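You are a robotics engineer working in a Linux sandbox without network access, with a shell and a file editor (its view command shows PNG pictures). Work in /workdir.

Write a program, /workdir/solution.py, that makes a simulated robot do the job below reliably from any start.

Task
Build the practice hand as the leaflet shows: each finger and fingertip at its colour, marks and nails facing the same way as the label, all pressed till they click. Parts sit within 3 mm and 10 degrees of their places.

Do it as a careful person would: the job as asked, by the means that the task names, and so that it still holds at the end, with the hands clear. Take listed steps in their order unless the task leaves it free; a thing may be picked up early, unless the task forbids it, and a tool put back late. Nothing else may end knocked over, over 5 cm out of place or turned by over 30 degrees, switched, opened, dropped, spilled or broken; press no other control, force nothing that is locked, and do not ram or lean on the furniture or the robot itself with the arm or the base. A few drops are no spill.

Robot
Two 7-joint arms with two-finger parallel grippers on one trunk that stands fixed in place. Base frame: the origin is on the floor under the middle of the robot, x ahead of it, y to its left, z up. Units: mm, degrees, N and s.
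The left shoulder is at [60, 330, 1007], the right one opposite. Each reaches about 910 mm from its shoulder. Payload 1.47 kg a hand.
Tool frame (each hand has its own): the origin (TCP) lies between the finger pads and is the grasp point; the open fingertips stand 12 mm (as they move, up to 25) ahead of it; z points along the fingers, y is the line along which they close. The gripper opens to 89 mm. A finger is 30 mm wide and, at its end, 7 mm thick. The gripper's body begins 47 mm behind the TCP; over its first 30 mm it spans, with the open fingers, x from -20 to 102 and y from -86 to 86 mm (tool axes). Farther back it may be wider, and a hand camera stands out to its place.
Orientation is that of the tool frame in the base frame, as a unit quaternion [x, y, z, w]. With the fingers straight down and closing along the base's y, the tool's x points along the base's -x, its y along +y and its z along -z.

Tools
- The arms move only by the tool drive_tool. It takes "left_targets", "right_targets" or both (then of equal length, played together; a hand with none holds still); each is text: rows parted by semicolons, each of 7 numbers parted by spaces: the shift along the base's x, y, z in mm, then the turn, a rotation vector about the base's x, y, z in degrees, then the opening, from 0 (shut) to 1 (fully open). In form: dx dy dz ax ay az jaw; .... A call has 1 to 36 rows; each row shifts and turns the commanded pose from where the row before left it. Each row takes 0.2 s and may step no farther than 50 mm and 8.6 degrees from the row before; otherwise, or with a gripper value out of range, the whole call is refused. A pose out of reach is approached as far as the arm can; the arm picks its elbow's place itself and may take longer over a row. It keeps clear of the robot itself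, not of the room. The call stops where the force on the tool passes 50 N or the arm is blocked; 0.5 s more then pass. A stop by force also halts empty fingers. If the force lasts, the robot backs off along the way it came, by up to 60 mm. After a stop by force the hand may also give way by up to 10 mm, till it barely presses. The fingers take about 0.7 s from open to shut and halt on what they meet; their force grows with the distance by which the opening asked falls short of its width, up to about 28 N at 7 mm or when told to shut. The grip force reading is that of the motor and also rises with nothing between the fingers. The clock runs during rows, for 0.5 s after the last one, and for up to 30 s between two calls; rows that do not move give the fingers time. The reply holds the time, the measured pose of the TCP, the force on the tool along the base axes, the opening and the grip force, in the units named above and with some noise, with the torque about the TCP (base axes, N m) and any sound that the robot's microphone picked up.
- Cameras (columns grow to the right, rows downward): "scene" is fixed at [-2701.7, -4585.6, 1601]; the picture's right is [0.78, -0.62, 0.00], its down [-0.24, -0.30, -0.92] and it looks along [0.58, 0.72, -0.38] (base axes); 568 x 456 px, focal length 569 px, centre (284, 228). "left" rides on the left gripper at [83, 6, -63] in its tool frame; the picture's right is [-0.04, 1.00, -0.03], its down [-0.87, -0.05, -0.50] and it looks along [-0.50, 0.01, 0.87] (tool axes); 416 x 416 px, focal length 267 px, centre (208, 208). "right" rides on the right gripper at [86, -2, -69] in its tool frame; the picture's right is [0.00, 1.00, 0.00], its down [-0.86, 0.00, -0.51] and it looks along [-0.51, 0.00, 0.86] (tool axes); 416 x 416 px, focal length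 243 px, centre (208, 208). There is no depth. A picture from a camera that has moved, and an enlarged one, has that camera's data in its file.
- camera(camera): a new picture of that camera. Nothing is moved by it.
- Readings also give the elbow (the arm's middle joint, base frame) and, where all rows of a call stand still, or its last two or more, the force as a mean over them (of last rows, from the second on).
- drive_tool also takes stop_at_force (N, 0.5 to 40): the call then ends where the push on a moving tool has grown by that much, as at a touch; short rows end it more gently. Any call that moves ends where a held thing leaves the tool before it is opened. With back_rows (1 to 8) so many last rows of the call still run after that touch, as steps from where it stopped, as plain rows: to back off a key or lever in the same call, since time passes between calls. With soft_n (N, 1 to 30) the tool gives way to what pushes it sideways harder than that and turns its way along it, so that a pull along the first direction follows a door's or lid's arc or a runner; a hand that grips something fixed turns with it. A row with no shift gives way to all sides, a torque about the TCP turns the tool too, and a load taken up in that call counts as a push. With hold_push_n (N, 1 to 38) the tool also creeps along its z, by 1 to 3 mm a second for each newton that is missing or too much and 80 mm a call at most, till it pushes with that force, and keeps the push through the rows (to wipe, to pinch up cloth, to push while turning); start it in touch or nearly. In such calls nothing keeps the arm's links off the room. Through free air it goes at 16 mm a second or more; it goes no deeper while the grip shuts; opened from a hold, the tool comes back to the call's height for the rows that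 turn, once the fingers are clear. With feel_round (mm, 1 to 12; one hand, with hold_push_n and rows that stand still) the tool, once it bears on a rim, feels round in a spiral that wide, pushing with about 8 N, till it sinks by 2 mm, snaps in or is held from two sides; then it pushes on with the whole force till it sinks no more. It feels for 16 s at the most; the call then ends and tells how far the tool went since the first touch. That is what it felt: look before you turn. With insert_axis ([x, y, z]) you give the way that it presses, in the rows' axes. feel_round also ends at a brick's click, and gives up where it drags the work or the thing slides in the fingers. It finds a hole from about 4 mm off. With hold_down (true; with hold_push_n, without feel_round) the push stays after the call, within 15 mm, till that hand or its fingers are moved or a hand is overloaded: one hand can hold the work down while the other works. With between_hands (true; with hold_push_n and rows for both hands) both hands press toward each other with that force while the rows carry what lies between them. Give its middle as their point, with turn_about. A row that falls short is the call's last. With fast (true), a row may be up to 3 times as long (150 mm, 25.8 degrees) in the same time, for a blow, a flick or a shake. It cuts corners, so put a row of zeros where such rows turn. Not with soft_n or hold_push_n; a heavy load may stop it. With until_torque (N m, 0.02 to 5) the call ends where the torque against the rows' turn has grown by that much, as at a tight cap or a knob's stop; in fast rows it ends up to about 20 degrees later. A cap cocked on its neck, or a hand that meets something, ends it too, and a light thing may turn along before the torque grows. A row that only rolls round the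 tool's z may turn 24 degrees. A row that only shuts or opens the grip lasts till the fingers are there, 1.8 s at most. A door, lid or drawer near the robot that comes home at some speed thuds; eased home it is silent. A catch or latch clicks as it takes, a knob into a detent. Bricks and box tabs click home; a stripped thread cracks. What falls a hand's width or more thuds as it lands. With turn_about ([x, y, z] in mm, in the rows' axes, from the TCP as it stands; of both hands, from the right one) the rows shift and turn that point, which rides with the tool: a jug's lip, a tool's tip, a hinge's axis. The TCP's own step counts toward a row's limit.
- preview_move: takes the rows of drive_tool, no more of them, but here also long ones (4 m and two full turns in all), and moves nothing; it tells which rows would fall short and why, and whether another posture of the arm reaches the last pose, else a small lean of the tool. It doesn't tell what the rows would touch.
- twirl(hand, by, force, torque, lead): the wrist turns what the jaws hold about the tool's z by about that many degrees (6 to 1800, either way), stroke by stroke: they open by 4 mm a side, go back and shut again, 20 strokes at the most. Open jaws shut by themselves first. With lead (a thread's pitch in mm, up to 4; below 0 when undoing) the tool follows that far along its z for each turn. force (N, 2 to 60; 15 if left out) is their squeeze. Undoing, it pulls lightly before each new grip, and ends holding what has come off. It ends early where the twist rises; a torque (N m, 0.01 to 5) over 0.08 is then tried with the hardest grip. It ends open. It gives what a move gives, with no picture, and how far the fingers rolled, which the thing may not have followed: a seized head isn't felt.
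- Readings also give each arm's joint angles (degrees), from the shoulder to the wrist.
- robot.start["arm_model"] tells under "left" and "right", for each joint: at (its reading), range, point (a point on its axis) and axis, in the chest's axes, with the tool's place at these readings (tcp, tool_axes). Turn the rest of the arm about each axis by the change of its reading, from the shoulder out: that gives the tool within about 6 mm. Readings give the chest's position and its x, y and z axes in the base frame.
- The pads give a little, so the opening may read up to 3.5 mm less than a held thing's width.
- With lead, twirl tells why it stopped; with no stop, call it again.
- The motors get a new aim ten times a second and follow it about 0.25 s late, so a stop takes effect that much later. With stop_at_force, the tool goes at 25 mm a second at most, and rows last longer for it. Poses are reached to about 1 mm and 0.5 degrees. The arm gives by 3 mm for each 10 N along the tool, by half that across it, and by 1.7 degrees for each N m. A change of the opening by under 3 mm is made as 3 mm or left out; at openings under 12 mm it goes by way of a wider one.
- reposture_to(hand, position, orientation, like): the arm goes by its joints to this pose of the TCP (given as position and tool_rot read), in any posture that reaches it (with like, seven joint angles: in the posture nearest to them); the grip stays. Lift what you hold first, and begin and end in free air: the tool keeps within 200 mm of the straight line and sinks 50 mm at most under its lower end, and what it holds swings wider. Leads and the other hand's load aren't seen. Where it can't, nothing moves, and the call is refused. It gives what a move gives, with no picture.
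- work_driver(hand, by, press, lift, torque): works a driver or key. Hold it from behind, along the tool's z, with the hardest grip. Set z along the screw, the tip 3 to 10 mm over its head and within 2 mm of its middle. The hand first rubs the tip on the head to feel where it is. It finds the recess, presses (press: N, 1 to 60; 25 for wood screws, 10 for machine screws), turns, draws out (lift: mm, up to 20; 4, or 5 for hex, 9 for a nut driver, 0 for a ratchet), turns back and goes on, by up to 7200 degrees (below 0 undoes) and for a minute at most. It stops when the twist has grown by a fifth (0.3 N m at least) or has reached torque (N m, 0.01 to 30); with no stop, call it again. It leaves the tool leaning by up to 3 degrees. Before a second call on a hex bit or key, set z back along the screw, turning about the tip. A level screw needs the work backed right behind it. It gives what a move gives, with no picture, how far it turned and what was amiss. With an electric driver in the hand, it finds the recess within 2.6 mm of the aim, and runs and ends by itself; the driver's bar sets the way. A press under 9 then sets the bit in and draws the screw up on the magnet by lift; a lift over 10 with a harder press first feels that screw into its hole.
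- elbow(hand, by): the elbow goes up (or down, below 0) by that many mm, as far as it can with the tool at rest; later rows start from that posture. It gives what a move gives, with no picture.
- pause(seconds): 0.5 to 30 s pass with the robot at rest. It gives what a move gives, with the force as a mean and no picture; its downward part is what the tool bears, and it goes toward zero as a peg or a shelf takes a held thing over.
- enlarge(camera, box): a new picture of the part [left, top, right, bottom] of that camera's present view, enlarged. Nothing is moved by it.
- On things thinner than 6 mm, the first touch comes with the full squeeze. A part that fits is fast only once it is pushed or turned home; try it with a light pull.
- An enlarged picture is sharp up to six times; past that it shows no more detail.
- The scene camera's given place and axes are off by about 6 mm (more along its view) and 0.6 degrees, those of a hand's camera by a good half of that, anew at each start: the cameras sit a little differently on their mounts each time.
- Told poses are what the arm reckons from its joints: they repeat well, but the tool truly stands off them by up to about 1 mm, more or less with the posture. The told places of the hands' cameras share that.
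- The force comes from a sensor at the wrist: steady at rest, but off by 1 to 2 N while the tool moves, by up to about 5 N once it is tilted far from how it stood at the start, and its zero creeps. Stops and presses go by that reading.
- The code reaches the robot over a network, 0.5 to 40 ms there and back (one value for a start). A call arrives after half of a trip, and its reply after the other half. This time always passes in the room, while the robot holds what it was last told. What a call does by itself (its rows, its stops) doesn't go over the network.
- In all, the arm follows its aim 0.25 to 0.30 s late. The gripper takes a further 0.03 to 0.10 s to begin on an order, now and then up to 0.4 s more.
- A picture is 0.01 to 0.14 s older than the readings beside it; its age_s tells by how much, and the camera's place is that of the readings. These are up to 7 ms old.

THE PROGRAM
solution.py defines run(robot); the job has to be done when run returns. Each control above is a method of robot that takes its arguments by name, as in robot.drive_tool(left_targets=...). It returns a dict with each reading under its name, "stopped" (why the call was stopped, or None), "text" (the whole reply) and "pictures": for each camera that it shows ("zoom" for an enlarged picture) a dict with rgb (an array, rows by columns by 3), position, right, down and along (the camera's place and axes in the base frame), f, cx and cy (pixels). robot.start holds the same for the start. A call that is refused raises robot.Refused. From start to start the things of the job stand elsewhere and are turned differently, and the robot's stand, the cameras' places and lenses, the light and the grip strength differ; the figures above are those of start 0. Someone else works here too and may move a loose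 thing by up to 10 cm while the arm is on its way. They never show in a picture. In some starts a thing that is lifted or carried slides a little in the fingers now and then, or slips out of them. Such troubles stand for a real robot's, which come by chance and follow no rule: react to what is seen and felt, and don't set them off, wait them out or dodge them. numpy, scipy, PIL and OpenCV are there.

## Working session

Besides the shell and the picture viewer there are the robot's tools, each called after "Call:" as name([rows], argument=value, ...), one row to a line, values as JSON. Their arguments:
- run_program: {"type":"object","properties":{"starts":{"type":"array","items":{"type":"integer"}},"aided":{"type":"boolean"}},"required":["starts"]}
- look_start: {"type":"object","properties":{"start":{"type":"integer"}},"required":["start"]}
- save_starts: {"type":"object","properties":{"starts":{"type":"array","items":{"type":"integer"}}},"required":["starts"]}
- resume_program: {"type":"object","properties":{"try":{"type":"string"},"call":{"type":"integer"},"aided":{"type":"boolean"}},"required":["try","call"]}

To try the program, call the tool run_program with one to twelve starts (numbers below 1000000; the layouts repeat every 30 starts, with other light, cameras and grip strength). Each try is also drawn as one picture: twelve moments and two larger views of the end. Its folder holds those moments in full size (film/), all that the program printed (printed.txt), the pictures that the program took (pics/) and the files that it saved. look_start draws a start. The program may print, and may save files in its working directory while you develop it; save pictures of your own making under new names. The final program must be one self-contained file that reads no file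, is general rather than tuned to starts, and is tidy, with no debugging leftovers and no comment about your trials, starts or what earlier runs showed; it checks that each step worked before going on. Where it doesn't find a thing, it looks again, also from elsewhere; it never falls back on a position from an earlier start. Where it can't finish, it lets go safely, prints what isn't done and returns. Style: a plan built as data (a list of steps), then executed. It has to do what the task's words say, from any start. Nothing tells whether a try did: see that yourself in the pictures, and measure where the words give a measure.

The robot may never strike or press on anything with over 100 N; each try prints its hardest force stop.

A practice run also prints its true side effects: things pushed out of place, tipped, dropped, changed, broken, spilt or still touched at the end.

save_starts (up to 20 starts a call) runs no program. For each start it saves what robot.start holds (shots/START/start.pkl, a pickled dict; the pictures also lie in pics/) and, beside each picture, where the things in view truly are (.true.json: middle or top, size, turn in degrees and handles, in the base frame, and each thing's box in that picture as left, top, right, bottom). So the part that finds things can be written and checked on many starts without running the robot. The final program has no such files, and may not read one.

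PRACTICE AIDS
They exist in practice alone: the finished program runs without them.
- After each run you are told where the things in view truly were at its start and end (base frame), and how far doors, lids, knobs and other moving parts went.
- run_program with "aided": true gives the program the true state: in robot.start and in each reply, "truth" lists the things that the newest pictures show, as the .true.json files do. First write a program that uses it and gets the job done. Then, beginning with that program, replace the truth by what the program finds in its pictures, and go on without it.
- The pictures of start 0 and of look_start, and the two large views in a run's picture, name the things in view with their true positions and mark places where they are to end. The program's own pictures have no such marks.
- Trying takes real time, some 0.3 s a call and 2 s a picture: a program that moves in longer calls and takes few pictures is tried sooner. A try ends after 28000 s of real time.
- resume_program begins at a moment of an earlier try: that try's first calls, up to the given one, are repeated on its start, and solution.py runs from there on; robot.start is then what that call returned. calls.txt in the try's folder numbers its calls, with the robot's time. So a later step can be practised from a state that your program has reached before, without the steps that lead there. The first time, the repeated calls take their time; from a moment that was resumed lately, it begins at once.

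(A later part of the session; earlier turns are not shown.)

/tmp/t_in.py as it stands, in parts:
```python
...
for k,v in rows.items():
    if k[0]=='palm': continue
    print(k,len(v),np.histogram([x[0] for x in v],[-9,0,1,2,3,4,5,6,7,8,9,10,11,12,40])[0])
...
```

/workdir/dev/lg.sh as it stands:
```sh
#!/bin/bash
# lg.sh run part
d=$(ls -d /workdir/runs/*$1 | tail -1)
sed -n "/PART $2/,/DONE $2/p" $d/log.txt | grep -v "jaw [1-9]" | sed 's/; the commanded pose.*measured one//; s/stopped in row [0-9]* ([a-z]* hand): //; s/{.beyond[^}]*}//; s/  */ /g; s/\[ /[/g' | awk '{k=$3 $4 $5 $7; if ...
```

Call:
run_program(starts=[189,190,191,192,193,194,195,196,197,198,199,232], aided=true)

```text
start 189: the program ran to its end; ended at 1284 s after 561 calls; force stops 0; side effects: none; picture: runs/065_start189/film.png
truly, at the start (base frame, mm): practice hand stand middle [529.0, 186.0, 784.0], turned -31.0 degrees; plastic palm middle [488.0, 408.0, 782.0], turned -41.0 degrees; plastic thumb middle [551.0, -21.0, 776.0], turned -73.0 degrees; plastic index finger middle [657.0, 62.0, 804.0], turned -97.0 degrees; plastic long finger middle [632.0, -137.0, 808.0], turned -97.0 degrees; plastic ring finger middle [651.0, 12.0, 806.0], turned -97.0 degrees; plastic little finger middle [672.0, -64.0, 776.0], turned 154.0 degrees; red fingertip middle [531.0, -103.0, 775.0], turned 55.0 degrees; yellow fingertip middle [559.0, 82.0, 775.0], turned -148.0 degrees; teal fingertip middle [620.0, 28.0, 775.0], turned -55.0 degrees; purple fingertip middle [535.0, -69.0, 785.0], turned -116.0 degrees; pink fingertip middle [507.0, -52.0, 770.0], turned -14.0 degrees; pink parts board middle [605.0, -33.0, 771.0], turned -97.0 degrees
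truly, at the end (base frame, mm): practice hand stand middle [528.0, 187.0, 784.0], turned -33.0 degrees; plastic palm middle [515.0, 195.0, 841.0], turned -33.0 degrees; plastic thumb middle [471.0, 223.0, 869.0], turned -33.0 degrees; plastic index finger middle [499.0, 205.0, 921.0], turned -32.0 degrees; plastic long finger middle [518.0, 193.0, 925.0], turned -32.0 degrees; plastic ring finger middle [538.0, 181.0, 923.0], turned -32.0 degrees; plastic little finger middle [557.0, 168.0, 915.0], turned -32.0 degrees; red fingertip middle [471.0, 223.0, 905.0], turned -33.0 degrees; yellow fingertip middle [498.0, 205.0, 965.0], turned -33.0 degrees; teal fingertip middle [518.0, 193.0, 975.0], turned -31.0 degrees; purple fingertip middle [538.0, 180.0, 969.0], turned -33.0 degrees; pink fingertip middle [557.0, 168.0, 954.0], turned -31.0 degrees; grey parts board middle [575.0, 389.0, 770.0], turned -85.0 degrees
All steps are done.
real 1786s cpu 230s 290MB

start 190: the program ran to its end; ended at 1499 s after 653 calls; force stops 0; side effects: none; picture: runs/065_start190/film.png
truly, at the start (base frame, mm): practice hand stand middle [711.0, 71.0, 792.0], turned -80.0 degrees; plastic palm middle [736.0, 368.0, 791.0], turned 15.0 degrees; plastic thumb middle [635.0, -181.0, 783.0], turned 108.0 degrees; plastic index finger middle [691.0, -72.0, 811.0], turned -89.0 degrees; plastic long finger middle [695.0, -272.0, 816.0], turned 91.0 degrees; plastic ring finger middle [692.0, -122.0, 813.0], turned -98.0 degrees; plastic little finger middle [787.0, -111.0, 777.0], turned 32.0 degrees; red fingertip middle [596.0, -91.0, 783.0], turned 127.0 degrees; yellow fingertip middle [600.0, -305.0, 783.0], turned 11.0 degrees; teal fingertip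 middle [648.0, -91.0, 783.0], turned 137.0 degrees; purple fingertip middle [539.0, -248.0, 777.0], turned 57.0 degrees; pink fingertip middle [565.0, -179.0, 783.0], turned -114.0 degrees; grey parts board middle [711.0, 325.0, 778.0], turned -158.0 degrees
truly, at the end (base frame, mm): practice hand stand middle [671.0, 89.0, 792.0], turned -81.0 degrees; plastic palm middle [669.0, 105.0, 849.0], turned -81.0 degrees; plastic thumb middle [661.0, 155.0, 876.0], turned -83.0 degrees; plastic index finger middle [666.0, 123.0, 928.0], turned -82.0 degrees; plastic long finger middle [669.0, 100.0, 933.0], turned -81.0 degrees; plastic ring finger middle [673.0, 78.0, 930.0], turned -79.0 degrees; plastic little finger middle [676.0, 55.0, 923.0], turned -81.0 degrees; red fingertip middle [660.0, 155.0, 913.0], turned -82.0 degrees; yellow fingertip middle [665.0, 123.0, 973.0], turned -81.0 degrees; teal fingertip middle [669.0, 100.0, 982.0], turned -80.0 degrees; purple fingertip middle [672.0, 77.0, 977.0], turned -81.0 degrees; pink fingertip middle [676.0, 55.0, 962.0], turned -79.0 degrees
truly, parts that move: acetone pump slides from 0 (shut) to 8 (open) mm: -0 at the start, -0 to -0 on the way, -0 at the end
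palm: it has shifted in the grip
palm: it would not go in
All steps are done.
real 1982s cpu 235s 293MB

start 191: the program ran to its end; ended at 1340 s after 563 calls; force stops 0; side effects: none; picture: runs/065_start191/film.png
truly, at the start (base frame, mm): practice hand stand middle [514.0, 237.0, 773.0], turned -88.0 degrees; plastic palm middle [527.0, 455.0, 812.0], turned 87.0 degrees; plastic thumb middle [663.0, -15.0, 765.0], turned -9.0 degrees; plastic index finger middle [541.0, 108.0, 765.0], turned 17.0 degrees; plastic long finger middle [654.0, -85.0, 797.0], turned -70.0 degrees; plastic ring finger middle [603.0, 57.0, 795.0], turned 117.0 degrees; plastic little finger middle [585.0, -30.0, 765.0], turned -39.0 degrees; red fingertip middle [502.0, 35.0, 774.0], turned 111.0 degrees; yellow fingertip middle [527.0, -135.0, 761.0], turned -127.0 degrees; teal fingertip middle [496.0, 101.0, 764.0], turned 62.0 degrees; purple fingertip middle [538.0, -72.0, 764.0], turned 14.0 degrees; pink fingertip middle [557.0, 5.0, 774.0], turned 123.0 degrees; grey parts board middle [562.0, 474.0, 759.0], turned -55.0 degrees; pink parts board middle [583.0, -4.0, 760.0], turned -70.0 degrees; practice nail middle [670.0, 517.0, 761.0], turned -95.0 degrees; gel brush middle [692.0, 122.0, 755.0], turned -68.0 degrees
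truly, at the end (base frame, mm): practice hand stand middle [514.0, 237.0, 773.0], turned -83.0 degrees; plastic palm middle [512.0, 253.0, 830.0], turned -83.0 degrees; plastic thumb middle [507.0, 304.0, 858.0], turned -85.0 degrees; plastic index finger middle [510.0, 271.0, 910.0], turned -85.0 degrees; plastic long finger middle [513.0, 248.0, 914.0], turned -83.0 degrees; plastic ring finger middle [516.0, 226.0, 912.0], turned -84.0 degrees; plastic little finger middle [518.0, 203.0, 904.0], turned -84.0 degrees; red fingertip middle [506.0, 303.0, 894.0], turned -84.0 degrees; yellow fingertip middle [510.0, 271.0, 954.0], turned -83.0 degrees; teal fingertip middle [512.0, 249.0, 964.0], turned -84.0 degrees; purple fingertip middle [515.0, 225.0, 958.0], turned -87.0 degrees; pink fingertip middle [518.0, 203.0, 943.0], turned -84.0 degrees; grey parts board middle [562.0, 474.0, 759.0], turned -55.0 degrees
truly, parts that move: acetone pump slides from 0 (shut) to 8 (open) mm: -0 at the start, -0 to -0 on the way, -0 at the end
yellow finger: the yellow finger is no longer in the grip
purple tip: it would not go in
purple tip: the purple tip is no longer in the grip
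All steps are done.
real 1902s cpu 229s 297MB

start 192: the program ran to its end; ended at 1669 s after 713 calls; force stops 0; side effects: none; picture: runs/065_start192/film.png
truly, at the start (base frame, mm): practice hand stand middle [640.0, 283.0, 777.0], turned -67.0 degrees; plastic palm middle [544.0, 430.0, 776.0], turned -91.0 degrees; plastic thumb middle [664.0, -82.0, 768.0], turned -93.0 degrees; plastic index finger middle [648.0, 138.0, 769.0], turned -169.0 degrees; plastic long finger middle [689.0, 89.0, 801.0], turned 87.0 degrees; plastic ring finger middle [704.0, -59.0, 798.0], turned 98.0 degrees; plastic little finger middle [658.0, 31.0, 768.0], turned -31.0 degrees; red fingertip middle [590.0, 92.0, 768.0], turned -135.0 degrees; yellow fingertip middle [555.0, -89.0, 762.0], turned -174.0 degrees; teal fingertip middle [552.0, 157.0, 762.0], turned -31.0 degrees; purple fingertip middle [586.0, -38.0, 768.0], turned -84.0 degrees; pink fingertip middle [571.0, 35.0, 768.0], turned -150.0 degrees; pink parts board middle [654.0, 35.0, 763.0], turned -84.0 degrees; grey parts board middle [587.0, 471.0, 763.0], turned -110.0 degrees
truly, at the end (base frame, mm): practice hand stand middle [640.0, 285.0, 777.0], turned -65.0 degrees; plastic palm middle [633.0, 299.0, 834.0], turned -65.0 degrees; plastic thumb middle [611.0, 345.0, 861.0], turned -64.0 degrees; plastic index finger middle [625.0, 316.0, 913.0], turned -66.0 degrees; plastic long finger middle [635.0, 295.0, 918.0], turned -64.0 degrees; plastic ring finger middle [645.0, 274.0, 915.0], turned -65.0 degrees; plastic little finger middle [655.0, 254.0, 908.0], turned -63.0 degrees; red fingertip middle [611.0, 346.0, 898.0], turned -65.0 degrees; yellow fingertip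 middle [625.0, 316.0, 958.0], turned -65.0 degrees; teal fingertip middle [635.0, 295.0, 967.0], turned -65.0 degrees; purple fingertip middle [645.0, 274.0, 961.0], turned -66.0 degrees; pink fingertip middle [654.0, 254.0, 947.0], turned -65.0 degrees; grey parts board middle [587.0, 471.0, 763.0], turned -110.0 degrees
palm: it has shifted in the grip
palm: it would not go in
All steps are done.
real 2154s cpu 254s 301MB

start 193: the program ran to its end; ended at 919 s after 398 calls; force stops 0; side effects: none; picture: runs/065_start193/film.png
truly, at the start (base frame, mm): practice hand stand middle [652.0, -29.0, 778.0], turned -71.0 degrees; plastic palm middle [722.0, 100.0, 817.0], turned 165.0 degrees; plastic thumb middle [738.0, -189.0, 764.0], turned -171.0 degrees; plastic index finger middle [618.0, -220.0, 796.0], turned 67.0 degrees; plastic long finger middle [612.0, -367.0, 802.0], turned -101.0 degrees; plastic ring finger middle [651.0, -171.0, 799.0], turned -107.0 degrees; plastic little finger middle [700.0, -317.0, 764.0], turned -64.0 degrees; red fingertip middle [573.0, -209.0, 778.0], turned 78.0 degrees; yellow fingertip middle [561.0, -361.0, 769.0], turned 74.0 degrees; teal fingertip middle [580.0, -294.0, 769.0], turned 20.0 degrees; purple fingertip middle [582.0, -170.0, 769.0], turned -102.0 degrees; pink fingertip middle [534.0, -233.0, 769.0], turned 37.0 degrees; pink parts board middle [592.0, -262.0, 764.0], turned -101.0 degrees; grey parts board middle [731.0, 157.0, 764.0], turned -106.0 degrees; cotton pad middle [780.0, -447.0, 758.0], its own corners [[750.0, -417.0, 758.0], [748.0, -467.0, 758.0], [808.0, -478.0, 758.0], [810.0, -427.0, 758.0]], 100% lying open; cotton pad middle [796.0, -380.0, 758.0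], its own corners [[772.0, -345.0, 758.0], [762.0, -394.0, 758.0], [819.0, -415.0, 758.0], [830.0, -366.0, 758.0]], 100% lying open
truly, at the end (base frame, mm): practice hand stand middle [648.0, -26.0, 778.0], turned -68.0 degrees; plastic palm middle [642.0, -11.0, 835.0], turned -68.0 degrees; plastic thumb middle [623.0, 36.0, 862.0], turned -69.0 degrees; plastic index finger middle [635.0, 6.0, 914.0], turned -68.0 degrees; plastic long finger middle [644.0, -15.0, 919.0], turned -69.0 degrees; plastic ring finger middle [652.0, -37.0, 916.0], turned -69.0 degrees; plastic little finger middle [661.0, -58.0, 909.0], turned -69.0 degrees; red fingertip middle [623.0, 37.0, 899.0], turned -70.0 degrees; yellow fingertip middle [635.0, 6.0, 959.0], turned -69.0 degrees; teal fingertip middle [644.0, -15.0, 968.0], turned -67.0 degrees; purple fingertip middle [652.0, -37.0, 963.0], turned -68.0 degrees; pink fingertip middle [661.0, -59.0, 948.0], turned -68.0 degrees
truly, parts that move: acetone pump slides from 0 (shut) to 8 (open) mm: -0 at the start, -0 to -0 on the way, -0 at the end
All steps are done.
real 1478s cpu 189s 297MB

start 194: the program ran to its end; ended at 1586 s after 687 calls; force stops 0; side effects: none; picture: runs/065_start194/film.png
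truly, at the start (base frame, mm): practice hand stand middle [698.0, 1.0, 790.0], turned -69.0 degrees; plastic palm middle [749.0, 256.0, 790.0], turned -111.0 degrees; plastic thumb middle [533.0, -321.0, 782.0], turned 65.0 degrees; plastic index finger middle [627.0, -120.0, 782.0], turned 130.0 degrees; plastic long finger middle [632.0, -329.0, 814.0], turned -101.0 degrees; plastic ring finger middle [661.0, -181.0, 812.0], turned 88.0 degrees; plastic little finger middle [687.0, -226.0, 782.0], turned -47.0 degrees; red fingertip middle [547.0, -191.0, 781.0], turned -27.0 degrees; yellow fingertip middle [561.0, -130.0, 781.0], turned -69.0 degrees; teal fingertip middle [605.0, -207.0, 781.0], turned -106.0 degrees; purple fingertip middle [537.0, -238.0, 781.0], turned -142.0 degrees; pink fingertip middle [587.0, -261.0, 781.0], turned -152.0 degrees; pink parts board middle [612.0, -223.0, 777.0], turned -101.0 degrees
truly, at the end (base frame, mm): practice hand stand middle [663.0, -19.0, 790.0], turned -59.0 degrees; plastic palm middle [655.0, -6.0, 847.0], turned -59.0 degrees; plastic thumb middle [628.0, 38.0, 875.0], turned -59.0 degrees; plastic index finger middle [645.0, 11.0, 927.0], turned -59.0 degrees; plastic long finger middle [657.0, -9.0, 932.0], turned -57.0 degrees; plastic ring finger middle [669.0, -29.0, 929.0], turned -59.0 degrees; plastic little finger middle [680.0, -49.0, 922.0], turned -60.0 degrees; red fingertip middle [628.0, 38.0, 911.0], turned -59.0 degrees; yellow fingertip middle [645.0, 10.0, 971.0], turned -56.0 degrees; teal fingertip middle [657.0, -9.0, 980.0], turned -58.0 degrees; purple fingertip middle [668.0, -29.0, 975.0], turned -59.0 degrees; pink fingertip middle [680.0, -49.0, 960.0], turned -58.0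 degrees
pink finger: it has shifted in the grip
yellow tip: the yellow tip is no longer in the grip
pink tip: the pink tip is no longer in the grip
All steps are done.
real 2150s cpu 263s 307MB

start 195: the program ran to its end; ended at 1731 s after 738 calls; force stops 0; side effects: none; picture: runs/065_start195/film.png
truly, at the start (base frame, mm): practice hand stand middle [695.0, 114.0, 789.0], turned 165.0 degrees; plastic palm middle [644.0, 419.0, 789.0], turned -53.0 degrees; plastic thumb middle [779.0, -83.0, 775.0], turned 145.0 degrees; plastic index finger middle [720.0, -14.0, 781.0], turned -3.0 degrees; plastic long finger middle [703.0, -229.0, 813.0], turned 93.0 degrees; plastic little finger middle [734.0, -159.0, 781.0], turned -140.0 degrees; red fingertip middle [617.0, -22.0, 780.0], turned 54.0 degrees; yellow fingertip middle [654.0, -204.0, 780.0], turned 62.0 degrees; teal fingertip middle [585.0, -130.0, 780.0], turned -83.0 degrees; purple fingertip middle [607.0, -201.0, 790.0], turned 96.0 degrees; pink fingertip middle [631.0, -58.0, 780.0], turned 123.0 degrees; grey parts board middle [690.0, 359.0, 775.0], turned -98.0 degrees
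truly, at the end (base frame, mm): practice hand stand middle [659.0, 128.0, 789.0], turned 154.0 degrees; plastic palm middle [673.0, 121.0, 846.0], turned 154.0 degrees; plastic index finger middle [690.0, 113.0, 926.0], turned 154.0 degrees; plastic long finger middle [669.0, 123.0, 930.0], turned 155.0 degrees; plastic ring finger middle [649.0, 133.0, 928.0], turned 154.0 degrees; plastic little finger middle [628.0, 144.0, 920.0], turned 153.0 degrees; red fingertip middle [719.0, 99.0, 910.0], turned 153.0 degrees; yellow fingertip middle [690.0, 113.0, 970.0], turned 154.0 degrees; teal fingertip middle [669.0, 124.0, 979.0], turned 158.0 degrees; purple fingertip middle [650.0, 133.0, 974.0], turned 153.0 degrees; pink fingertip middle [628.0, 144.0, 959.0], turned 153.0 degrees
yellow finger: it has shifted in the grip
All steps are done.
real 2119s cpu 253s 299MB

start 196: the program ran to its end; ended at 1585 s after 672 calls; force stops 0; side effects: none; picture: runs/065_start196/film.png
truly, at the start (base frame, mm): practice hand stand middle [681.0, 228.0, 792.0], turned -27.0 degrees; plastic palm middle [635.0, 453.0, 791.0], turned 50.0 degrees; plastic thumb middle [600.0, -169.0, 777.0], turned -4.0 degrees; plastic index finger middle [631.0, 112.0, 783.0], turned 41.0 degrees; plastic long finger middle [687.0, 60.0, 816.0], turned 103.0 degrees; plastic ring finger middle [722.0, -86.0, 813.0], turned 108.0 degrees; plastic little finger middle [699.0, 12.0, 806.0], turned -83.0 degrees; red fingertip middle [607.0, 30.0, 792.0], turned 115.0 degrees; yellow fingertip middle [603.0, -46.0, 783.0], turned 94.0 degrees; teal fingertip middle [584.0, 97.0, 783.0], turned 95.0 degrees; purple fingertip middle [613.0, -89.0, 783.0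], turned -128.0 degrees; pink fingertip middle [598.0, -17.0, 792.0], turned 96.0 degrees; pink parts board middle [660.0, 2.0, 778.0], turned -77.0 degrees; grey parts board middle [623.0, 420.0, 778.0], turned -77.0 degrees
truly, at the end (base frame, mm): practice hand stand middle [708.0, 250.0, 792.0], turned -27.0 degrees; plastic palm middle [694.0, 257.0, 849.0], turned -26.0 degrees; plastic thumb middle [648.0, 280.0, 876.0], turned -26.0 degrees; plastic index finger middle [677.0, 266.0, 928.0], turned -26.0 degrees; plastic long finger middle [697.0, 256.0, 933.0], turned -27.0 degrees; plastic ring finger middle [718.0, 245.0, 930.0], turned -26.0 degrees; plastic little finger middle [739.0, 235.0, 923.0], turned -24.0 degrees; red fingertip middle [647.0, 280.0, 913.0], turned -26.0 degrees; yellow fingertip middle [677.0, 265.0, 972.0], turned -25.0 degrees; teal fingertip middle [698.0, 255.0, 982.0], turned -25.0 degrees; purple fingertip middle [718.0, 245.0, 977.0], turned -25.0 degrees; pink fingertip middle [739.0, 235.0, 962.0], turned -25.0 degrees
teal finger: the teal finger is no longer in the grip
red finger: the red finger is no longer in the grip
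red finger: there was no room to take it
yellow tip: the yellow tip is no longer in the grip
purple tip: the purple tip is no longer in the grip
All steps are done.
real 2030s cpu 265s 349MB

start 197: the program ran to its end; ended at 1706 s after 758 calls; force stops 1, the hardest at 50 N; side effects: none; picture: runs/065_start197/film.png
truly, at the start (base frame, mm): practice hand stand middle [592.0, 92.0, 774.0], turned 76.0 degrees; plastic palm middle [697.0, 332.0, 774.0], turned -154.0 degrees; plastic thumb middle [564.0, -255.0, 760.0], turned -106.0 degrees; plastic index finger middle [622.0, -33.0, 766.0], turned -101.0 degrees; plastic long finger middle [716.0, -237.0, 798.0], turned 98.0 degrees; plastic ring finger middle [694.0, -88.0, 796.0], turned -82.0 degrees; plastic little finger middle [732.0, -154.0, 766.0], turned 164.0 degrees; red fingertip middle [606.0, -111.0, 765.0], turned -173.0 degrees; yellow fingertip middle [574.0, -66.0, 765.0], turned -140.0 degrees; teal fingertip middle [624.0, -182.0, 765.0], turned 83.0 degrees; purple fingertip middle [562.0, -173.0, 759.0], turned 110.0 degrees; pink fingertip middle [615.0, -229.0, 765.0], turned 138.0 degrees; grey parts board middle [674.0, 280.0, 760.0], turned -98.0 degrees; pink parts board middle [662.0, -144.0, 761.0], turned -82.0 degrees
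truly, at the end (base frame, mm): practice hand stand middle [593.0, 92.0, 774.0], turned 75.0 degrees; plastic palm middle [589.0, 76.0, 831.0], turned 76.0 degrees; plastic thumb middle [576.0, 27.0, 859.0], turned 77.0 degrees; plastic index finger middle [584.0, 58.0, 911.0], turned 77.0 degrees; plastic long finger middle [590.0, 81.0, 915.0], turned 78.0 degrees; plastic ring finger middle [595.0, 103.0, 913.0], turned 75.0 degrees; plastic little finger middle [601.0, 125.0, 905.0], turned 76.0 degrees; red fingertip middle [576.0, 26.0, 895.0], turned 76.0 degrees; yellow fingertip middle [584.0, 58.0, 955.0], turned 76.0 degrees; teal fingertip middle [590.0, 80.0, 964.0], turned 75.0 degrees; purple fingertip middle [596.0, 103.0, 959.0], turned 76.0 degrees; pink fingertip middle [602.0, 125.0, 944.0], turned 76.0 degrees
teal finger: the teal finger is no longer in the grip
pink finger: the pink finger is no longer in the grip
purple tip: the purple tip is no longer in the grip
All steps are done.
real 2201s cpu 292s 303MB

start 198: the program ran to its end; ended at 1206 s after 515 calls; force stops 0; side effects: none; picture: runs/065_start198/film.png
truly, at the start (base frame, mm): practice hand stand middle [647.0, 115.0, 792.0], turned -105.0 degrees; plastic palm middle [632.0, 344.0, 791.0], turned 101.0 degrees; plastic thumb middle [551.0, -205.0, 784.0], turned 13.0 degrees; plastic index finger middle [729.0, -47.0, 778.0], turned 141.0 degrees; plastic long finger middle [611.0, -224.0, 816.0], turned -97.0 degrees; plastic ring finger middle [639.0, -76.0, 813.0], turned 79.0 degrees; plastic little finger middle [657.0, -174.0, 783.0], turned 158.0 degrees; red fingertip middle [580.0, -66.0, 783.0], turned 13.0 degrees; yellow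 fingertip middle [578.0, -200.0, 783.0], turned 69.0 degrees; teal fingertip middle [507.0, -185.0, 783.0], turned 144.0 degrees; purple fingertip middle [544.0, -5.0, 783.0], turned 57.0 degrees; pink fingertip middle [529.0, -73.0, 783.0], turned -88.0 degrees; grey parts board middle [666.0, 324.0, 778.0], turned -83.0 degrees; pink parts board middle [590.0, -118.0, 778.0], turned -101.0 degrees
truly, at the end (base frame, mm): practice hand stand middle [647.0, 115.0, 792.0], turned -105.0 degrees; plastic palm middle [651.0, 130.0, 849.0], turned -105.0 degrees; plastic thumb middle [664.0, 180.0, 877.0], turned -105.0 degrees; plastic index finger middle [656.0, 148.0, 929.0], turned -105.0 degrees; plastic long finger middle [650.0, 126.0, 933.0], turned -104.0 degrees; plastic ring finger middle [644.0, 104.0, 931.0], turned -104.0 degrees; plastic little finger middle [638.0, 81.0, 923.0], turned -104.0 degrees; red fingertip middle [664.0, 180.0, 913.0], turned -105.0 degrees; yellow fingertip middle [655.0, 149.0, 973.0], turned -105.0 degrees; teal fingertip middle [650.0, 126.0, 982.0], turned -102.0 degrees; purple fingertip middle [644.0, 104.0, 977.0], turned -104.0 degrees; pink fingertip middle [638.0, 81.0, 962.0], turned -103.0 degrees
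truly, parts that move: acetone pump slides from 0 (shut) to 8 (open) mm: -0 at the start, -0 to -0 on the way, -0 at the end
All steps are done.
real 1688s cpu 205s 290MB

start 199: the program ran to its end; ended at 1620 s after 707 calls; force stops 0; side effects: none; picture: runs/065_start199/film.png
truly, at the start (base frame, mm): practice hand stand middle [720.0, 101.0, 777.0], turned -83.0 degrees; plastic palm middle [748.0, 227.0, 816.0], turned 167.0 degrees; plastic thumb middle [633.0, -317.0, 763.0], turned -98.0 degrees; plastic index finger middle [764.0, -17.0, 766.0], turned 48.0 degrees; plastic long finger middle [710.0, -215.0, 801.0], turned 86.0 degrees; plastic ring finger middle [708.0, -65.0, 798.0], turned 91.0 degrees; plastic little finger middle [680.0, -169.0, 768.0], turned 164.0 degrees; red fingertip middle [635.0, -177.0, 768.0], turned -115.0 degrees; yellow fingertip middle [681.0, -84.0, 768.0], turned 168.0 degrees; teal fingertip middle [595.0, -77.0, 768.0], turned -119.0 degrees; purple fingertip middle [597.0, -208.0, 768.0], turned 178.0 degrees; pink fingertip middle [669.0, -31.0, 768.0], turned 62.0 degrees; grey parts board middle [691.0, 280.0, 763.0], turned -86.0 degrees; pink parts board middle [669.0, -116.0, 763.0], turned -89.0 degrees
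truly, at the end (base frame, mm): practice hand stand middle [690.0, 105.0, 777.0], turned -89.0 degrees; plastic palm middle [690.0, 120.0, 834.0], turned -89.0 degrees; plastic thumb middle [690.0, 172.0, 861.0], turned -91.0 degrees; plastic index finger middle [690.0, 139.0, 913.0], turned -90.0 degrees; plastic long finger middle [690.0, 116.0, 918.0], turned -91.0 degrees; plastic ring finger middle [690.0, 93.0, 915.0], turned -89.0 degrees; plastic little finger middle [691.0, 70.0, 908.0], turned -89.0 degrees; red fingertip middle [689.0, 172.0, 898.0], turned -89.0 degrees; yellow fingertip middle [690.0, 140.0, 958.0], turned -91.0 degrees; teal fingertip middle [690.0, 116.0, 966.0], turned -91.0 degrees; purple fingertip middle [690.0, 93.0, 962.0], turned -89.0 degrees; pink fingertip middle [690.0, 70.0, 946.0], turned -86.0 degrees
truly, parts that move: acetone pump slides from 0 (shut) to 8 (open) mm: -0 at the start, -0 to -0 on the way, -0 at the end
pink finger: there was no room to take it
All steps are done.
real 2116s cpu 274s 303MB

start 232: the program ran to its end; ended at 1390 s after 590 calls; force stops 0; side effects: none; picture: runs/065_start232/film.png
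truly, at the start (base frame, mm): practice hand stand middle [679.0, -3.0, 792.0], turned 144.0 degrees; plastic palm middle [729.0, 217.0, 791.0], turned 60.0 degrees; plastic thumb middle [659.0, -216.0, 783.0], turned -16.0 degrees; plastic index finger middle [779.0, -203.0, 777.0], turned 125.0 degrees; plastic long finger middle [684.0, -345.0, 816.0], turned -97.0 degrees; plastic ring finger middle [703.0, -196.0, 813.0], turned 85.0 degrees; plastic little finger middle [696.0, -246.0, 806.0], turned 173.0 degrees; red fingertip middle [576.0, -254.0, 783.0], turned -179.0 degrees; yellow fingertip middle [633.0, -383.0, 777.0], turned -100.0 degrees; teal fingertip middle [581.0, -170.0, 783.0], turned -118.0 degrees; purple fingertip middle [591.0, -136.0, 783.0], turned -5.0 degrees; pink fingertip middle [617.0, -236.0, 792.0], turned -97.0 degrees; pink parts board middle [657.0, -241.0, 778.0], turned -97.0 degrees; instrument tray middle [752.0, -590.0, 784.0], turned -50.0 degrees; cotton pad middle [827.0, -427.0, 772.0], its own corners [[795.0, -400.0, 771.0], [799.0, -450.0, 771.0], [859.0, -454.0, 771.0], [856.0, -404.0, 771.0]], 100% lying open
truly, at the end (base frame, mm): practice hand stand middle [642.0, -16.0, 792.0], turned 150.0 degrees; plastic palm middle [655.0, -24.0, 849.0], turned 150.0 degrees; plastic thumb middle [699.0, -50.0, 876.0], turned 149.0 degrees; plastic index finger middle [671.0, -34.0, 928.0], turned 149.0 degrees; plastic long finger middle [651.0, -22.0, 933.0], turned 152.0 degrees; plastic ring finger middle [632.0, -10.0, 930.0], turned 151.0 degrees; plastic little finger middle [612.0, 1.0, 923.0], turned 149.0 degrees; red fingertip middle [699.0, -50.0, 912.0], turned 149.0 degrees; yellow fingertip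 middle [671.0, -33.0, 972.0], turned 150.0 degrees; teal fingertip middle [652.0, -22.0, 982.0], turned 155.0 degrees; purple fingertip middle [632.0, -10.0, 976.0], turned 150.0 degrees; pink fingertip middle [612.0, 1.0, 961.0], turned 149.0 degrees
All steps are done.
real 1896s cpu 218s 304MB
```

```bash
cd /workdir; grep -B12 -A8 "its limit" runs/065_start197/log.txt | cut -c1-190; echo; dev/lg.sh 065_start191 "purple tip" | grep -B14 -A12 "would not" | grep -v REPOST; echo; dev/lg.sh 065_start192 "palm" | grep -v REPOST | sed -n '/jaw 0/,/push 3/p' | head -36
```

```text
 1387 c612    ! ['heard: snap']
 1390 c612   push 16  moved [ 0.2  0.1 -4.5] 0.7deg F [-0.3  0.8 15.4] op 16.9
 1393 c613   push 3  moved [0.  0.1 0. ] 0.1deg F [ 0.4 -0.1  3.4] op 16.9
 1395 c614   jaw 33 -> 32.4 F [-0.1  0.4 -0.2]
 1396 c615 DONE pink tip
 1396 c615 PART purple tip
 1396 c615  grip right w17 lean 31 twist 3 padend [ 0.2  1.  10. ] total 19.0
 1404 c617   jaw 57 -> 56.5 F [ 0.2 -0.4 -1. ]
 1409 c619   see v129 purple tip 0.57  d[-0.1 -0.6  1. ] r[-2.1  0.5 -1.1] err[1 0 0]
 1409 c619  grip right w17 lean 29 twist 3 padend [ 0.2  1.  10. ] total 18.9
 1413 c621   jaw 33 -> 32.4 F [ 0.4  0.  -0.2]
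 1417 c622   feel -3.0 {'beyond': np.float64(5.9567296186500975)} off [-0.3  0.3 -3. ] F [ 0.6 -0.2  0.1]
 1418 c624    STOP None stopped in row 2 (right hand): the force on the tool passed its limit at 50 N (the readings are from after the stop); the commanded pose is now the me
 1419 c624   push None stopped in row 2 (right hand): the force on the tool passed its limit at 50 N (the readings are from after the stop); the commanded pose is now the measured one moved 
 1419 c624   jaw 0 -> 14.4 F [ 0.2 -0.6  0.1]
 1419 c625   inhand v130 0.29 d[-0.1  0.4 -0. ] r[ 0.6 -0.5 -8.9] err[0 1 1]
 1423 c627  next spot [ 620.  -320.   751.4] z[  0   0 100] yaw30 lean 61 twist -65 cam high
 1430 c629   inhand v131 0.69 d[-0.1  0.4  1. ] r[-0.   0.2 -1.6] err[-1  0  1]
 1433 c630   feel 3.1 {'beyond': 8, 'slow': 10} off [-0.7  0.1  3.1] F [ 1.5  0.3 -0.3]
 1435 c631   jaw 30 -> 30.2 F [ 1.8 -0.1 -0.7]
 1436 c632  grip right w17 lean 10 twist 14 padend [ 7.9 -2.1  8.6] total 5.5
 1438 c634    REPOSTURE [ 56  28 -43 115 -38  45 112] got [ 55  27 -42 115 -39  46 112] [607.1, -300.0, 869.0] 

1087 c466 see v91 purple tip 0.49 d[-0.1 2.8 -0.1] r[-0.1 -0.4 2.6] err[1 -1 0]
1096 c469 feel -1.2 off [1. 0.2 -1.2] F [-0.2 -0.9 0.2]
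1098 c471 jaw 0 -> 16.7 F [-0.1 -0.6 -0.7]
1098 c472 inhand v92 0.44 d[-0.4 0.2 -0.1] r[0.6 1.9 -3.4] err[0 -1 -1]
1103 c474 next home [515.1 226.2 939.4] z[0 0 100] yaw-86 lean 2 twist -70 cam high
1108 c476 see v93 stand 0.50 d[-1.1 0.1 -0.2] r[0. 0.1 0.1] 
1110 c478 inhand v94 0.42 d[1.3 0. -1.8] r[-0.9 -3.7 -9. ] err[0 1 -2]
1110 c478 refine purple finger d[0.3 0.2 -0. ] r[0.3 0.2 -0.1]
1115 c480 feel 8.1 off [0.1 0.1 8.1] F [0.3 -0.4 -1.6]
1118 c481 push 10 moved [0.2 0.3 -0.5] 0.7deg F [-0.1 0.2 9.2] op 16.3
1135 c482 push 10 moved [0.4 -0.4 -0.5] 1.2deg F [-1. -2.1 7.4] op 16.3
1138 c483 push 10 moved [-0.2 0. 0. ] 0.3deg F [-0.2 -1.6 10. ] op 16.3
1138 c484 see v95 stand 0.50 d[0.9 0.3 0. ] r[0. -0. 1.9] 
1141 c485 SETBACK it would not go in
1142 c486 next spot [690. 340. 750.2] z[0 0 100] yaw-90 lean 2 twist -79 cam low
1144 c488 ! ['heard: thud']
1144 c488 STOP None the held thing left the tool
1147 c488 push None the held thing left the tool moved [163.6 104. -194.1] 3.1deg F [-0.2 -0.6 -0.3] op 0.0
1147 c488 SETBACK the purple tip is no longer in the grip
1149 c489 SETBACK the purple tip is no longer in the grip
1149 c489 HUNT purple tip [675.8 331.1 828.1]
1162 c496 see v98 purple tip -0.41 REJECTED d[1.7 -1.1 0.5] r[-0.9 -2.7 3.9] err[-35 -216 9]
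1162 c496 see v98 purple tip 0.71 d[-223.3 31.1 9.8] r[50.2 105.2 114.3] err[1 0 -1]
1162 c496 grip left w17 lean 9 twist -41 padend [-0.3 -4. 12.5] total 21.0
1172 c499 see v99 purple tip 0.63 d[-0.5 -0.3 -0.2] r[-1.9 0.9 -2.7] err[1 0 -1]
1180 c502 feel -0.7 off [0.5 -0.5 -0.7] F [-0.8 -0.8 0. ]

180 c57 jaw 0 -> 56.0 F [-0.9 1.6 1.4]
180 c58 inhand v22 0.37 d[-0. 0. 0.3] r[0.2 0.5 -0.4] err[0 0 0]
183 c60 next stand [640.2 282.5 778.4] z[0 0 100] yaw113 lean 52 twist -151 cam low
198 c68 see v23 stand 0.38 d[-0. 1.1 -0.6] r[-0. -0. -0.4] 
200 c70 inhand v24 0.39 d[2.3 -8.7 2.5] r[-6. -2. -8.3] err[1 1 1]
200 c70 SETBACK it has shifted in the grip
208 c76 next stand [641.3 283. 777.8] z[0 0 100] yaw113 lean 46 twist -141 cam low
211 c78 see v25 stand 0.40 d[-0.2 0.4 -0.2] r[-0. -0. 0.5] 
213 c80 inhand v26 0.37 d[0. 1.2 0.3] r[1. 0.6 1.5] err[0 2 1]
217 c82 feel 24.5 off [0.8 0.1 24.5] F [0.1 2.3 1.5]
220 c83 push 6 moved [-0.6 -0.1 -0.5] 0.8deg F [0.2 1.7 4.4] op 56.0
233 c84 push 6 moved [-3.7 -9. 0.1] 0.6deg F [2.3 1.6 4.9] op 56.0
236 c85 push 6 moved [-0.1 0.1 0.1] 0.1deg F [0.7 1.1 4.3] op 56.0
236 c86 see v27 stand 0.28 d[0.1 -0.3 0.3] r[-0. -0. -0.8] 
239 c87 SETBACK it would not go in
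241 c88 next stand [641.3 283.1 777.8] z[0 0 100] yaw112 lean 47 twist -144 cam low
243 c90 see v28 stand 0.40 d[-0.1 0.1 -0.1] r[-0. -0. 0.3] 
245 c92 inhand v29 0.39 d[0.8 -3.5 -0.1] r[-1.8 0.3 -5. ] err[1 3 1]
249 c94 feel 24.3 off [0.6 -0.1 24.3] F [-0.2 2. 1.3]
252 c95 push 6 moved [-0.3 -0.1 -0.5] 0.8deg F [0.3 1.4 4.3] op 56.0
269 c96 push 6 moved [2.1 -0.2 -0.5] 2.2deg F [1.4 3.3 5.4] op 56.0
272 c97 push 6 moved [-0.8 0.2 0.5] 1.3deg F [0.7 2.5 4.4] op 56.0
272 c98 see v30 stand 0.29 d[-0. 0. 0.1] r[0. 0. 0.1] 
275 c99 SETBACK it would not go in
277 c100 next stand [641.4 283.4 777.9] z[0 0 100] yaw113 lean 45 twist -138 cam low
279 c102 see v31 stand 0.38 d[0.3 -0.1 -0.3] r[-0. -0. -0.] 
281 c104 inhand v32 0.38 d[0.8 -0.9 0.2] r[-0.6 -0. -1.2] err[1 3 1]
285 c106 feel 25.2 off [0.2 -0.2 25.2] F [0.3 1.9 1.3]
288 c107 push 6 moved [0.1 -0.2 -0.7] 0.9deg F [0.6 1.5 4.1] op 56.0
305 c108 push 6 moved [-0.4 -1.4 -0.3] 1.3deg F [1.5 1.7 4.5] op 56.0
308 c109 push 6 moved [-0.3 0.2 0. ] 0.5deg F [0.5 2.2 4.7] op 56.0
308 c110 see v33 stand 0.28 d[-0.5 0.1 0.2] r[0. 0. -0.5] 
311 c111 SETBACK it would not go in
313 c112 next stand [641.3 283.5 777.7] z[0 0 100] yaw112 lean 45 twist -137 cam low
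315 c114 see v34 stand 0.35 d[0.3 -0.3 -0.1] r[-0. -0. 0.9] 
317 c116 inhand v35 0.38 d[1. -1.3 0.4] r[-2. -0.4 2.2] err[0 5 2]
```

```bash
cd /workdir; awk '$1>=620 && $1<=626' runs/065_start197/trace.txt; dev/lg.sh 065_start192 "palm" | grep -v REPOST | sed -n '/v35/,/push 3/p' | head -50 | grep -v "see\|next"; sed -i "s/if k\[0\]=='palm': continue/if k[0]!='palm': continue/; s/if x\[1\]>1 or x\[-1\] or .*: print/if x[1]>1 or x[-1]: print/" /tmp/t_in.py; python3 /tmp/t_in.py | cut -c1-150
```

```text
620 drive right [567.1, -172.3, 820.6] [21 46 -4 74  1 89 -3] [0.2, -0.3, -0.3] 56.5
621 drive right [567.1, -172.3, 820.6] [21 46 -4 74  1 89 -3] [0.4, 0.0, -0.2] 32.4
622 drive right [566.6, -171.4, 780.4] [20 49 -4 75  2 85 -3] [0.6, -0.2, 0.1] 32.4
623 drive right [567.1, -172.1, 783.9] [20 49 -4 75  1 85 -3] [0.2, -0.4, -0.3] 32.4
624 drive right [567.8, -171.6, 784.7] [20 49 -4 75  1 85 -3] [0.2, -0.6, 0.1] 14.4
626 drive right [567.9, -171.2, 791.8] [20 48 -4 74  1 86 -3] [0.2, 0.0, -0.6] 14.4
317 c116 inhand v35 0.38 d[1. -1.3 0.4] r[-2. -0.4 2.2] err[0 5 2]
321 c118 feel 25.2 off [0.8 0.5 25.2] F [-0.1 1.6 1.1]
324 c119 push 6 moved [-0.9 -0.3 -0.6] 0.9deg F [1.7 1.2 3.3] op 56.0
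341 c120 push 6 moved [-1.1 -0.9 0. ] 3.1deg F [0.1 0.6 5.3] op 56.0
344 c121 push 6 moved [0.2 -0.2 0. ] 2.3deg F [-0.6 0.9 4.8] op 56.0
347 c123 SETBACK it would not go in
359 c127 inhand v37 0.41 d[-2. 1.8 -1.1] r[-0.7 0.9 0.6] err[2 1 0]
362 c128 feel 11.0 off [-0.8 0.6 11. ] F [1.8 2.9 -1.8]
363 c129 feel 10.4 off [1.1 0.9 10.4] F [1.9 4. -1.8]
366 c131 HUNT stand [641.5 283.4 776.7]
383 c141 HUNT palm [660.8 401.8 775.4]
396 c147 grip left w56 lean 36 twist -70 padend [-0. -2.6 5.6] total 11.6
411 c152 feel None off [0. -0.1 0.9] F [1.3 0.4 -0.2]
414 c154 jaw 0 -> 56.4 F [1.1 0.6 -0.1]
414 c155 inhand v45 0.52 d[-0. 0.1 0.2] r[0.2 0.5 0.2] err[-1 0 -1]
426 c161 inhand v47 0.52 d[0.6 0. 0.1] r[0.2 -0.4 0.1] err[1 0 -1]
433 c163 feel 0.8 off [-0.1 -0.1 0.8] F [-0.5 2.5 2. ]
454 c176 grip left w29 lean 0 twist 119 padend [-5. 0. 87.7] total 0.8
466 c182 feel None off [0.6 0.4 0.3] F [-0.3 0.1 0.1]
469 c184 jaw 0 -> 28.4 F [-0.1 0.2 0.3]
469 c185 inhand v51 0.42 d[-0.8 0.3 0.1] r[0. 0.4 0.4] err[0 0 -1]
481 c191 inhand v53 0.47 d[0.4 0.1 0.3] r[0. -0.1 -0.3] err[-1 0 -1]
481 c191 refine stand d[-0.1 0.1 -0.3] r[0.1 0.1 -0.1]
489 c193 feel 0.9 off [0.7 -0.4 0.9] F [0. -0.1 0.5]
489 c194 ! ['heard: snap']
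492 c194 push 16 moved [0.3 -0.5 -1.4] 0.5deg F [-7.5 0. 16.3] op 28.4
495 c195 push 3 moved [-0.1 0. 0. ] 0.0deg F [2.1 -0.9 2. ] op 28.4
('palm', False) 80 [ 2  6  8  3  2  1  1  0  0  0  0  0  0 57]
    049_start59 palm stand 53 18.7 6:18.2 6s:17.7 6s:17.6 SETBACK it would not go in
    049_start59 palm stand 53 18.9 6:18.8 6s:18.4 6:17.3 SETBACK it would not go in
    049_start59 palm stand 50 24.6 6:24.1 6:22.0 6:22.1 SETBACK it would not go in
    049_start59 palm stand 46 22.5 6:16.5 6s:14.1 6:12.3 3:12.2 
    050_start102 palm stand 52 19.0 6:18.7 6s:10.7 6:10.1 SETBACK it would not go in
    050_start102 palm stand 53 20.1 6:17.9 6s:17.1 6:16.7 SETBACK it would not go in
    050_start82 palm stand 61 19.8 6:11.6 6s:2.1 6s:2.1 3s:2.1 
    062_start162 palm stand 51 18.8 6:18.6 6s:2.6 6:2.6 3:2.6 
    063_start164 palm stand 45 20.3 6:13.6 6s:12.8 6:12.4 SETBACK it would not go in
    063_start164 palm stand 44 19.2 6:17.9 6s:5.6 6:5.5 3:5.7 
    063_start168 palm stand 61 19.5 6:10.9 6:1.8 6:2.1 3:2.5 
    063_start173 palm stand 60 20.6 6:16.2 6:2.7 6:3.0 3:3.2 
    065_start190 palm stand 61 22.5 6:20.4 6s:19.2 6:19.1 SETBACK it would not go in
    065_start190 palm stand 64 19.4 6:18.0 6s:12.1 6:11.4 SETBACK it would not go in
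    065_start192 palm stand 46 24.5 6:24.0 6:24.1 6:24.2 SETBACK it would not go in
    065_start192 palm stand 47 24.3 6:23.8 6:23.3 6:23.8 SETBACK it would not go in
    065_start192 palm stand 45 25.2 6:24.5 6:24.2 6:24.2 SETBACK it would not go in
    065_start192 palm stand 45 25.2 6:24.6 6:24.6 6:24.6 SETBACK it would not go in
    065_start194 palm stand 45 21.4 6:21.0 6s:8.1 6:6.4 3:6.2 
('palm', True) 69 [ 2 19  9  3  0  0  0  1  1  0  0  0  0 34]
    050_start84 palm home 1 22.9 10:22.9 10:23.0 10:22.6 SETBACK it would not go in
    050_start84 palm home 1 23.0 10:22.9 10:23.1 10:23.0 SETBACK it would not go in
    050_start84 palm home 1 22.5 10:22.4 10:22.3 10:22.3 SETBACK it would not go in
    050_start84 palm home 1 23.2 10:23.4 10:23.3 10:23.3 SETBACK it would not go in
    050_start84 palm home 1 21.8 10:21.8 10:21.8 10:21.6 SETBACK it would not go in
    050_start84 palm home 0 22.4 10:22.4 10:22.5 10:22.5 SETBACK it would not go in
    050_start84 palm home 0 22.7 10:22.8 10:22.7 10:22.5 SETBACK it would not go in
    050_start84 palm home 1 21.8 10:21.7 10:21.8 10:21.8 SETBACK it would not go in
    050_start84 palm home 1 21.8 10:21.8 10:21.8 10:21.8 SETBACK it would not go in
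    050_start84 palm home 1 21.8 10:21.5 10:21.6 10:21.6 SETBACK it would not go in
    050_start84 palm home 1 21.9 10:21.6 10:21.9 10:21.6 SETBACK it would not go in
    050_start84 palm home 1 21.8 10:21.9 10:21.7 10:21.8 SETBACK it would not go in
    050_start84 palm home 2 21.7 10:21.5 10:21.6 10:21.3 SETBACK it would not go in
    050_start84 palm home 2 21.8 10:21.7 10:21.6 10:21.5 SETBACK it would not go in
    050_start84 palm home 3 22.0 10:22.0 10:21.8 10:21.8 SETBACK it would not go in
    050_start84 palm home 3 21.6 10:21.6 10:21.5 10:21.5 SETBACK it would not go in
    050_start84 palm home 3 21.7 10:21.7 10:21.6 10:21.7 SETBACK it would not go in
    050_start84 palm home 3 22.1 10:22.1 10:21.8 10:21.7 SETBACK it would not go in
    050_start84 palm home 3 18.7 10:18.7 10:18.3 10:17.8 SETBACK it would not go in
    062_start152 palm home 3 25.8 10:25.3 10s:11.7 10:11.6 16:11.5 25:10.6 32:10.3 38:9.2 3:9.3 SETBACK it did not click
    064_start181 palm home 2 31.2 10:31.4 10s:15.8 10:14.8 16:14.4 25:9.6 CLICK 32:5.9 3:5.9 
```

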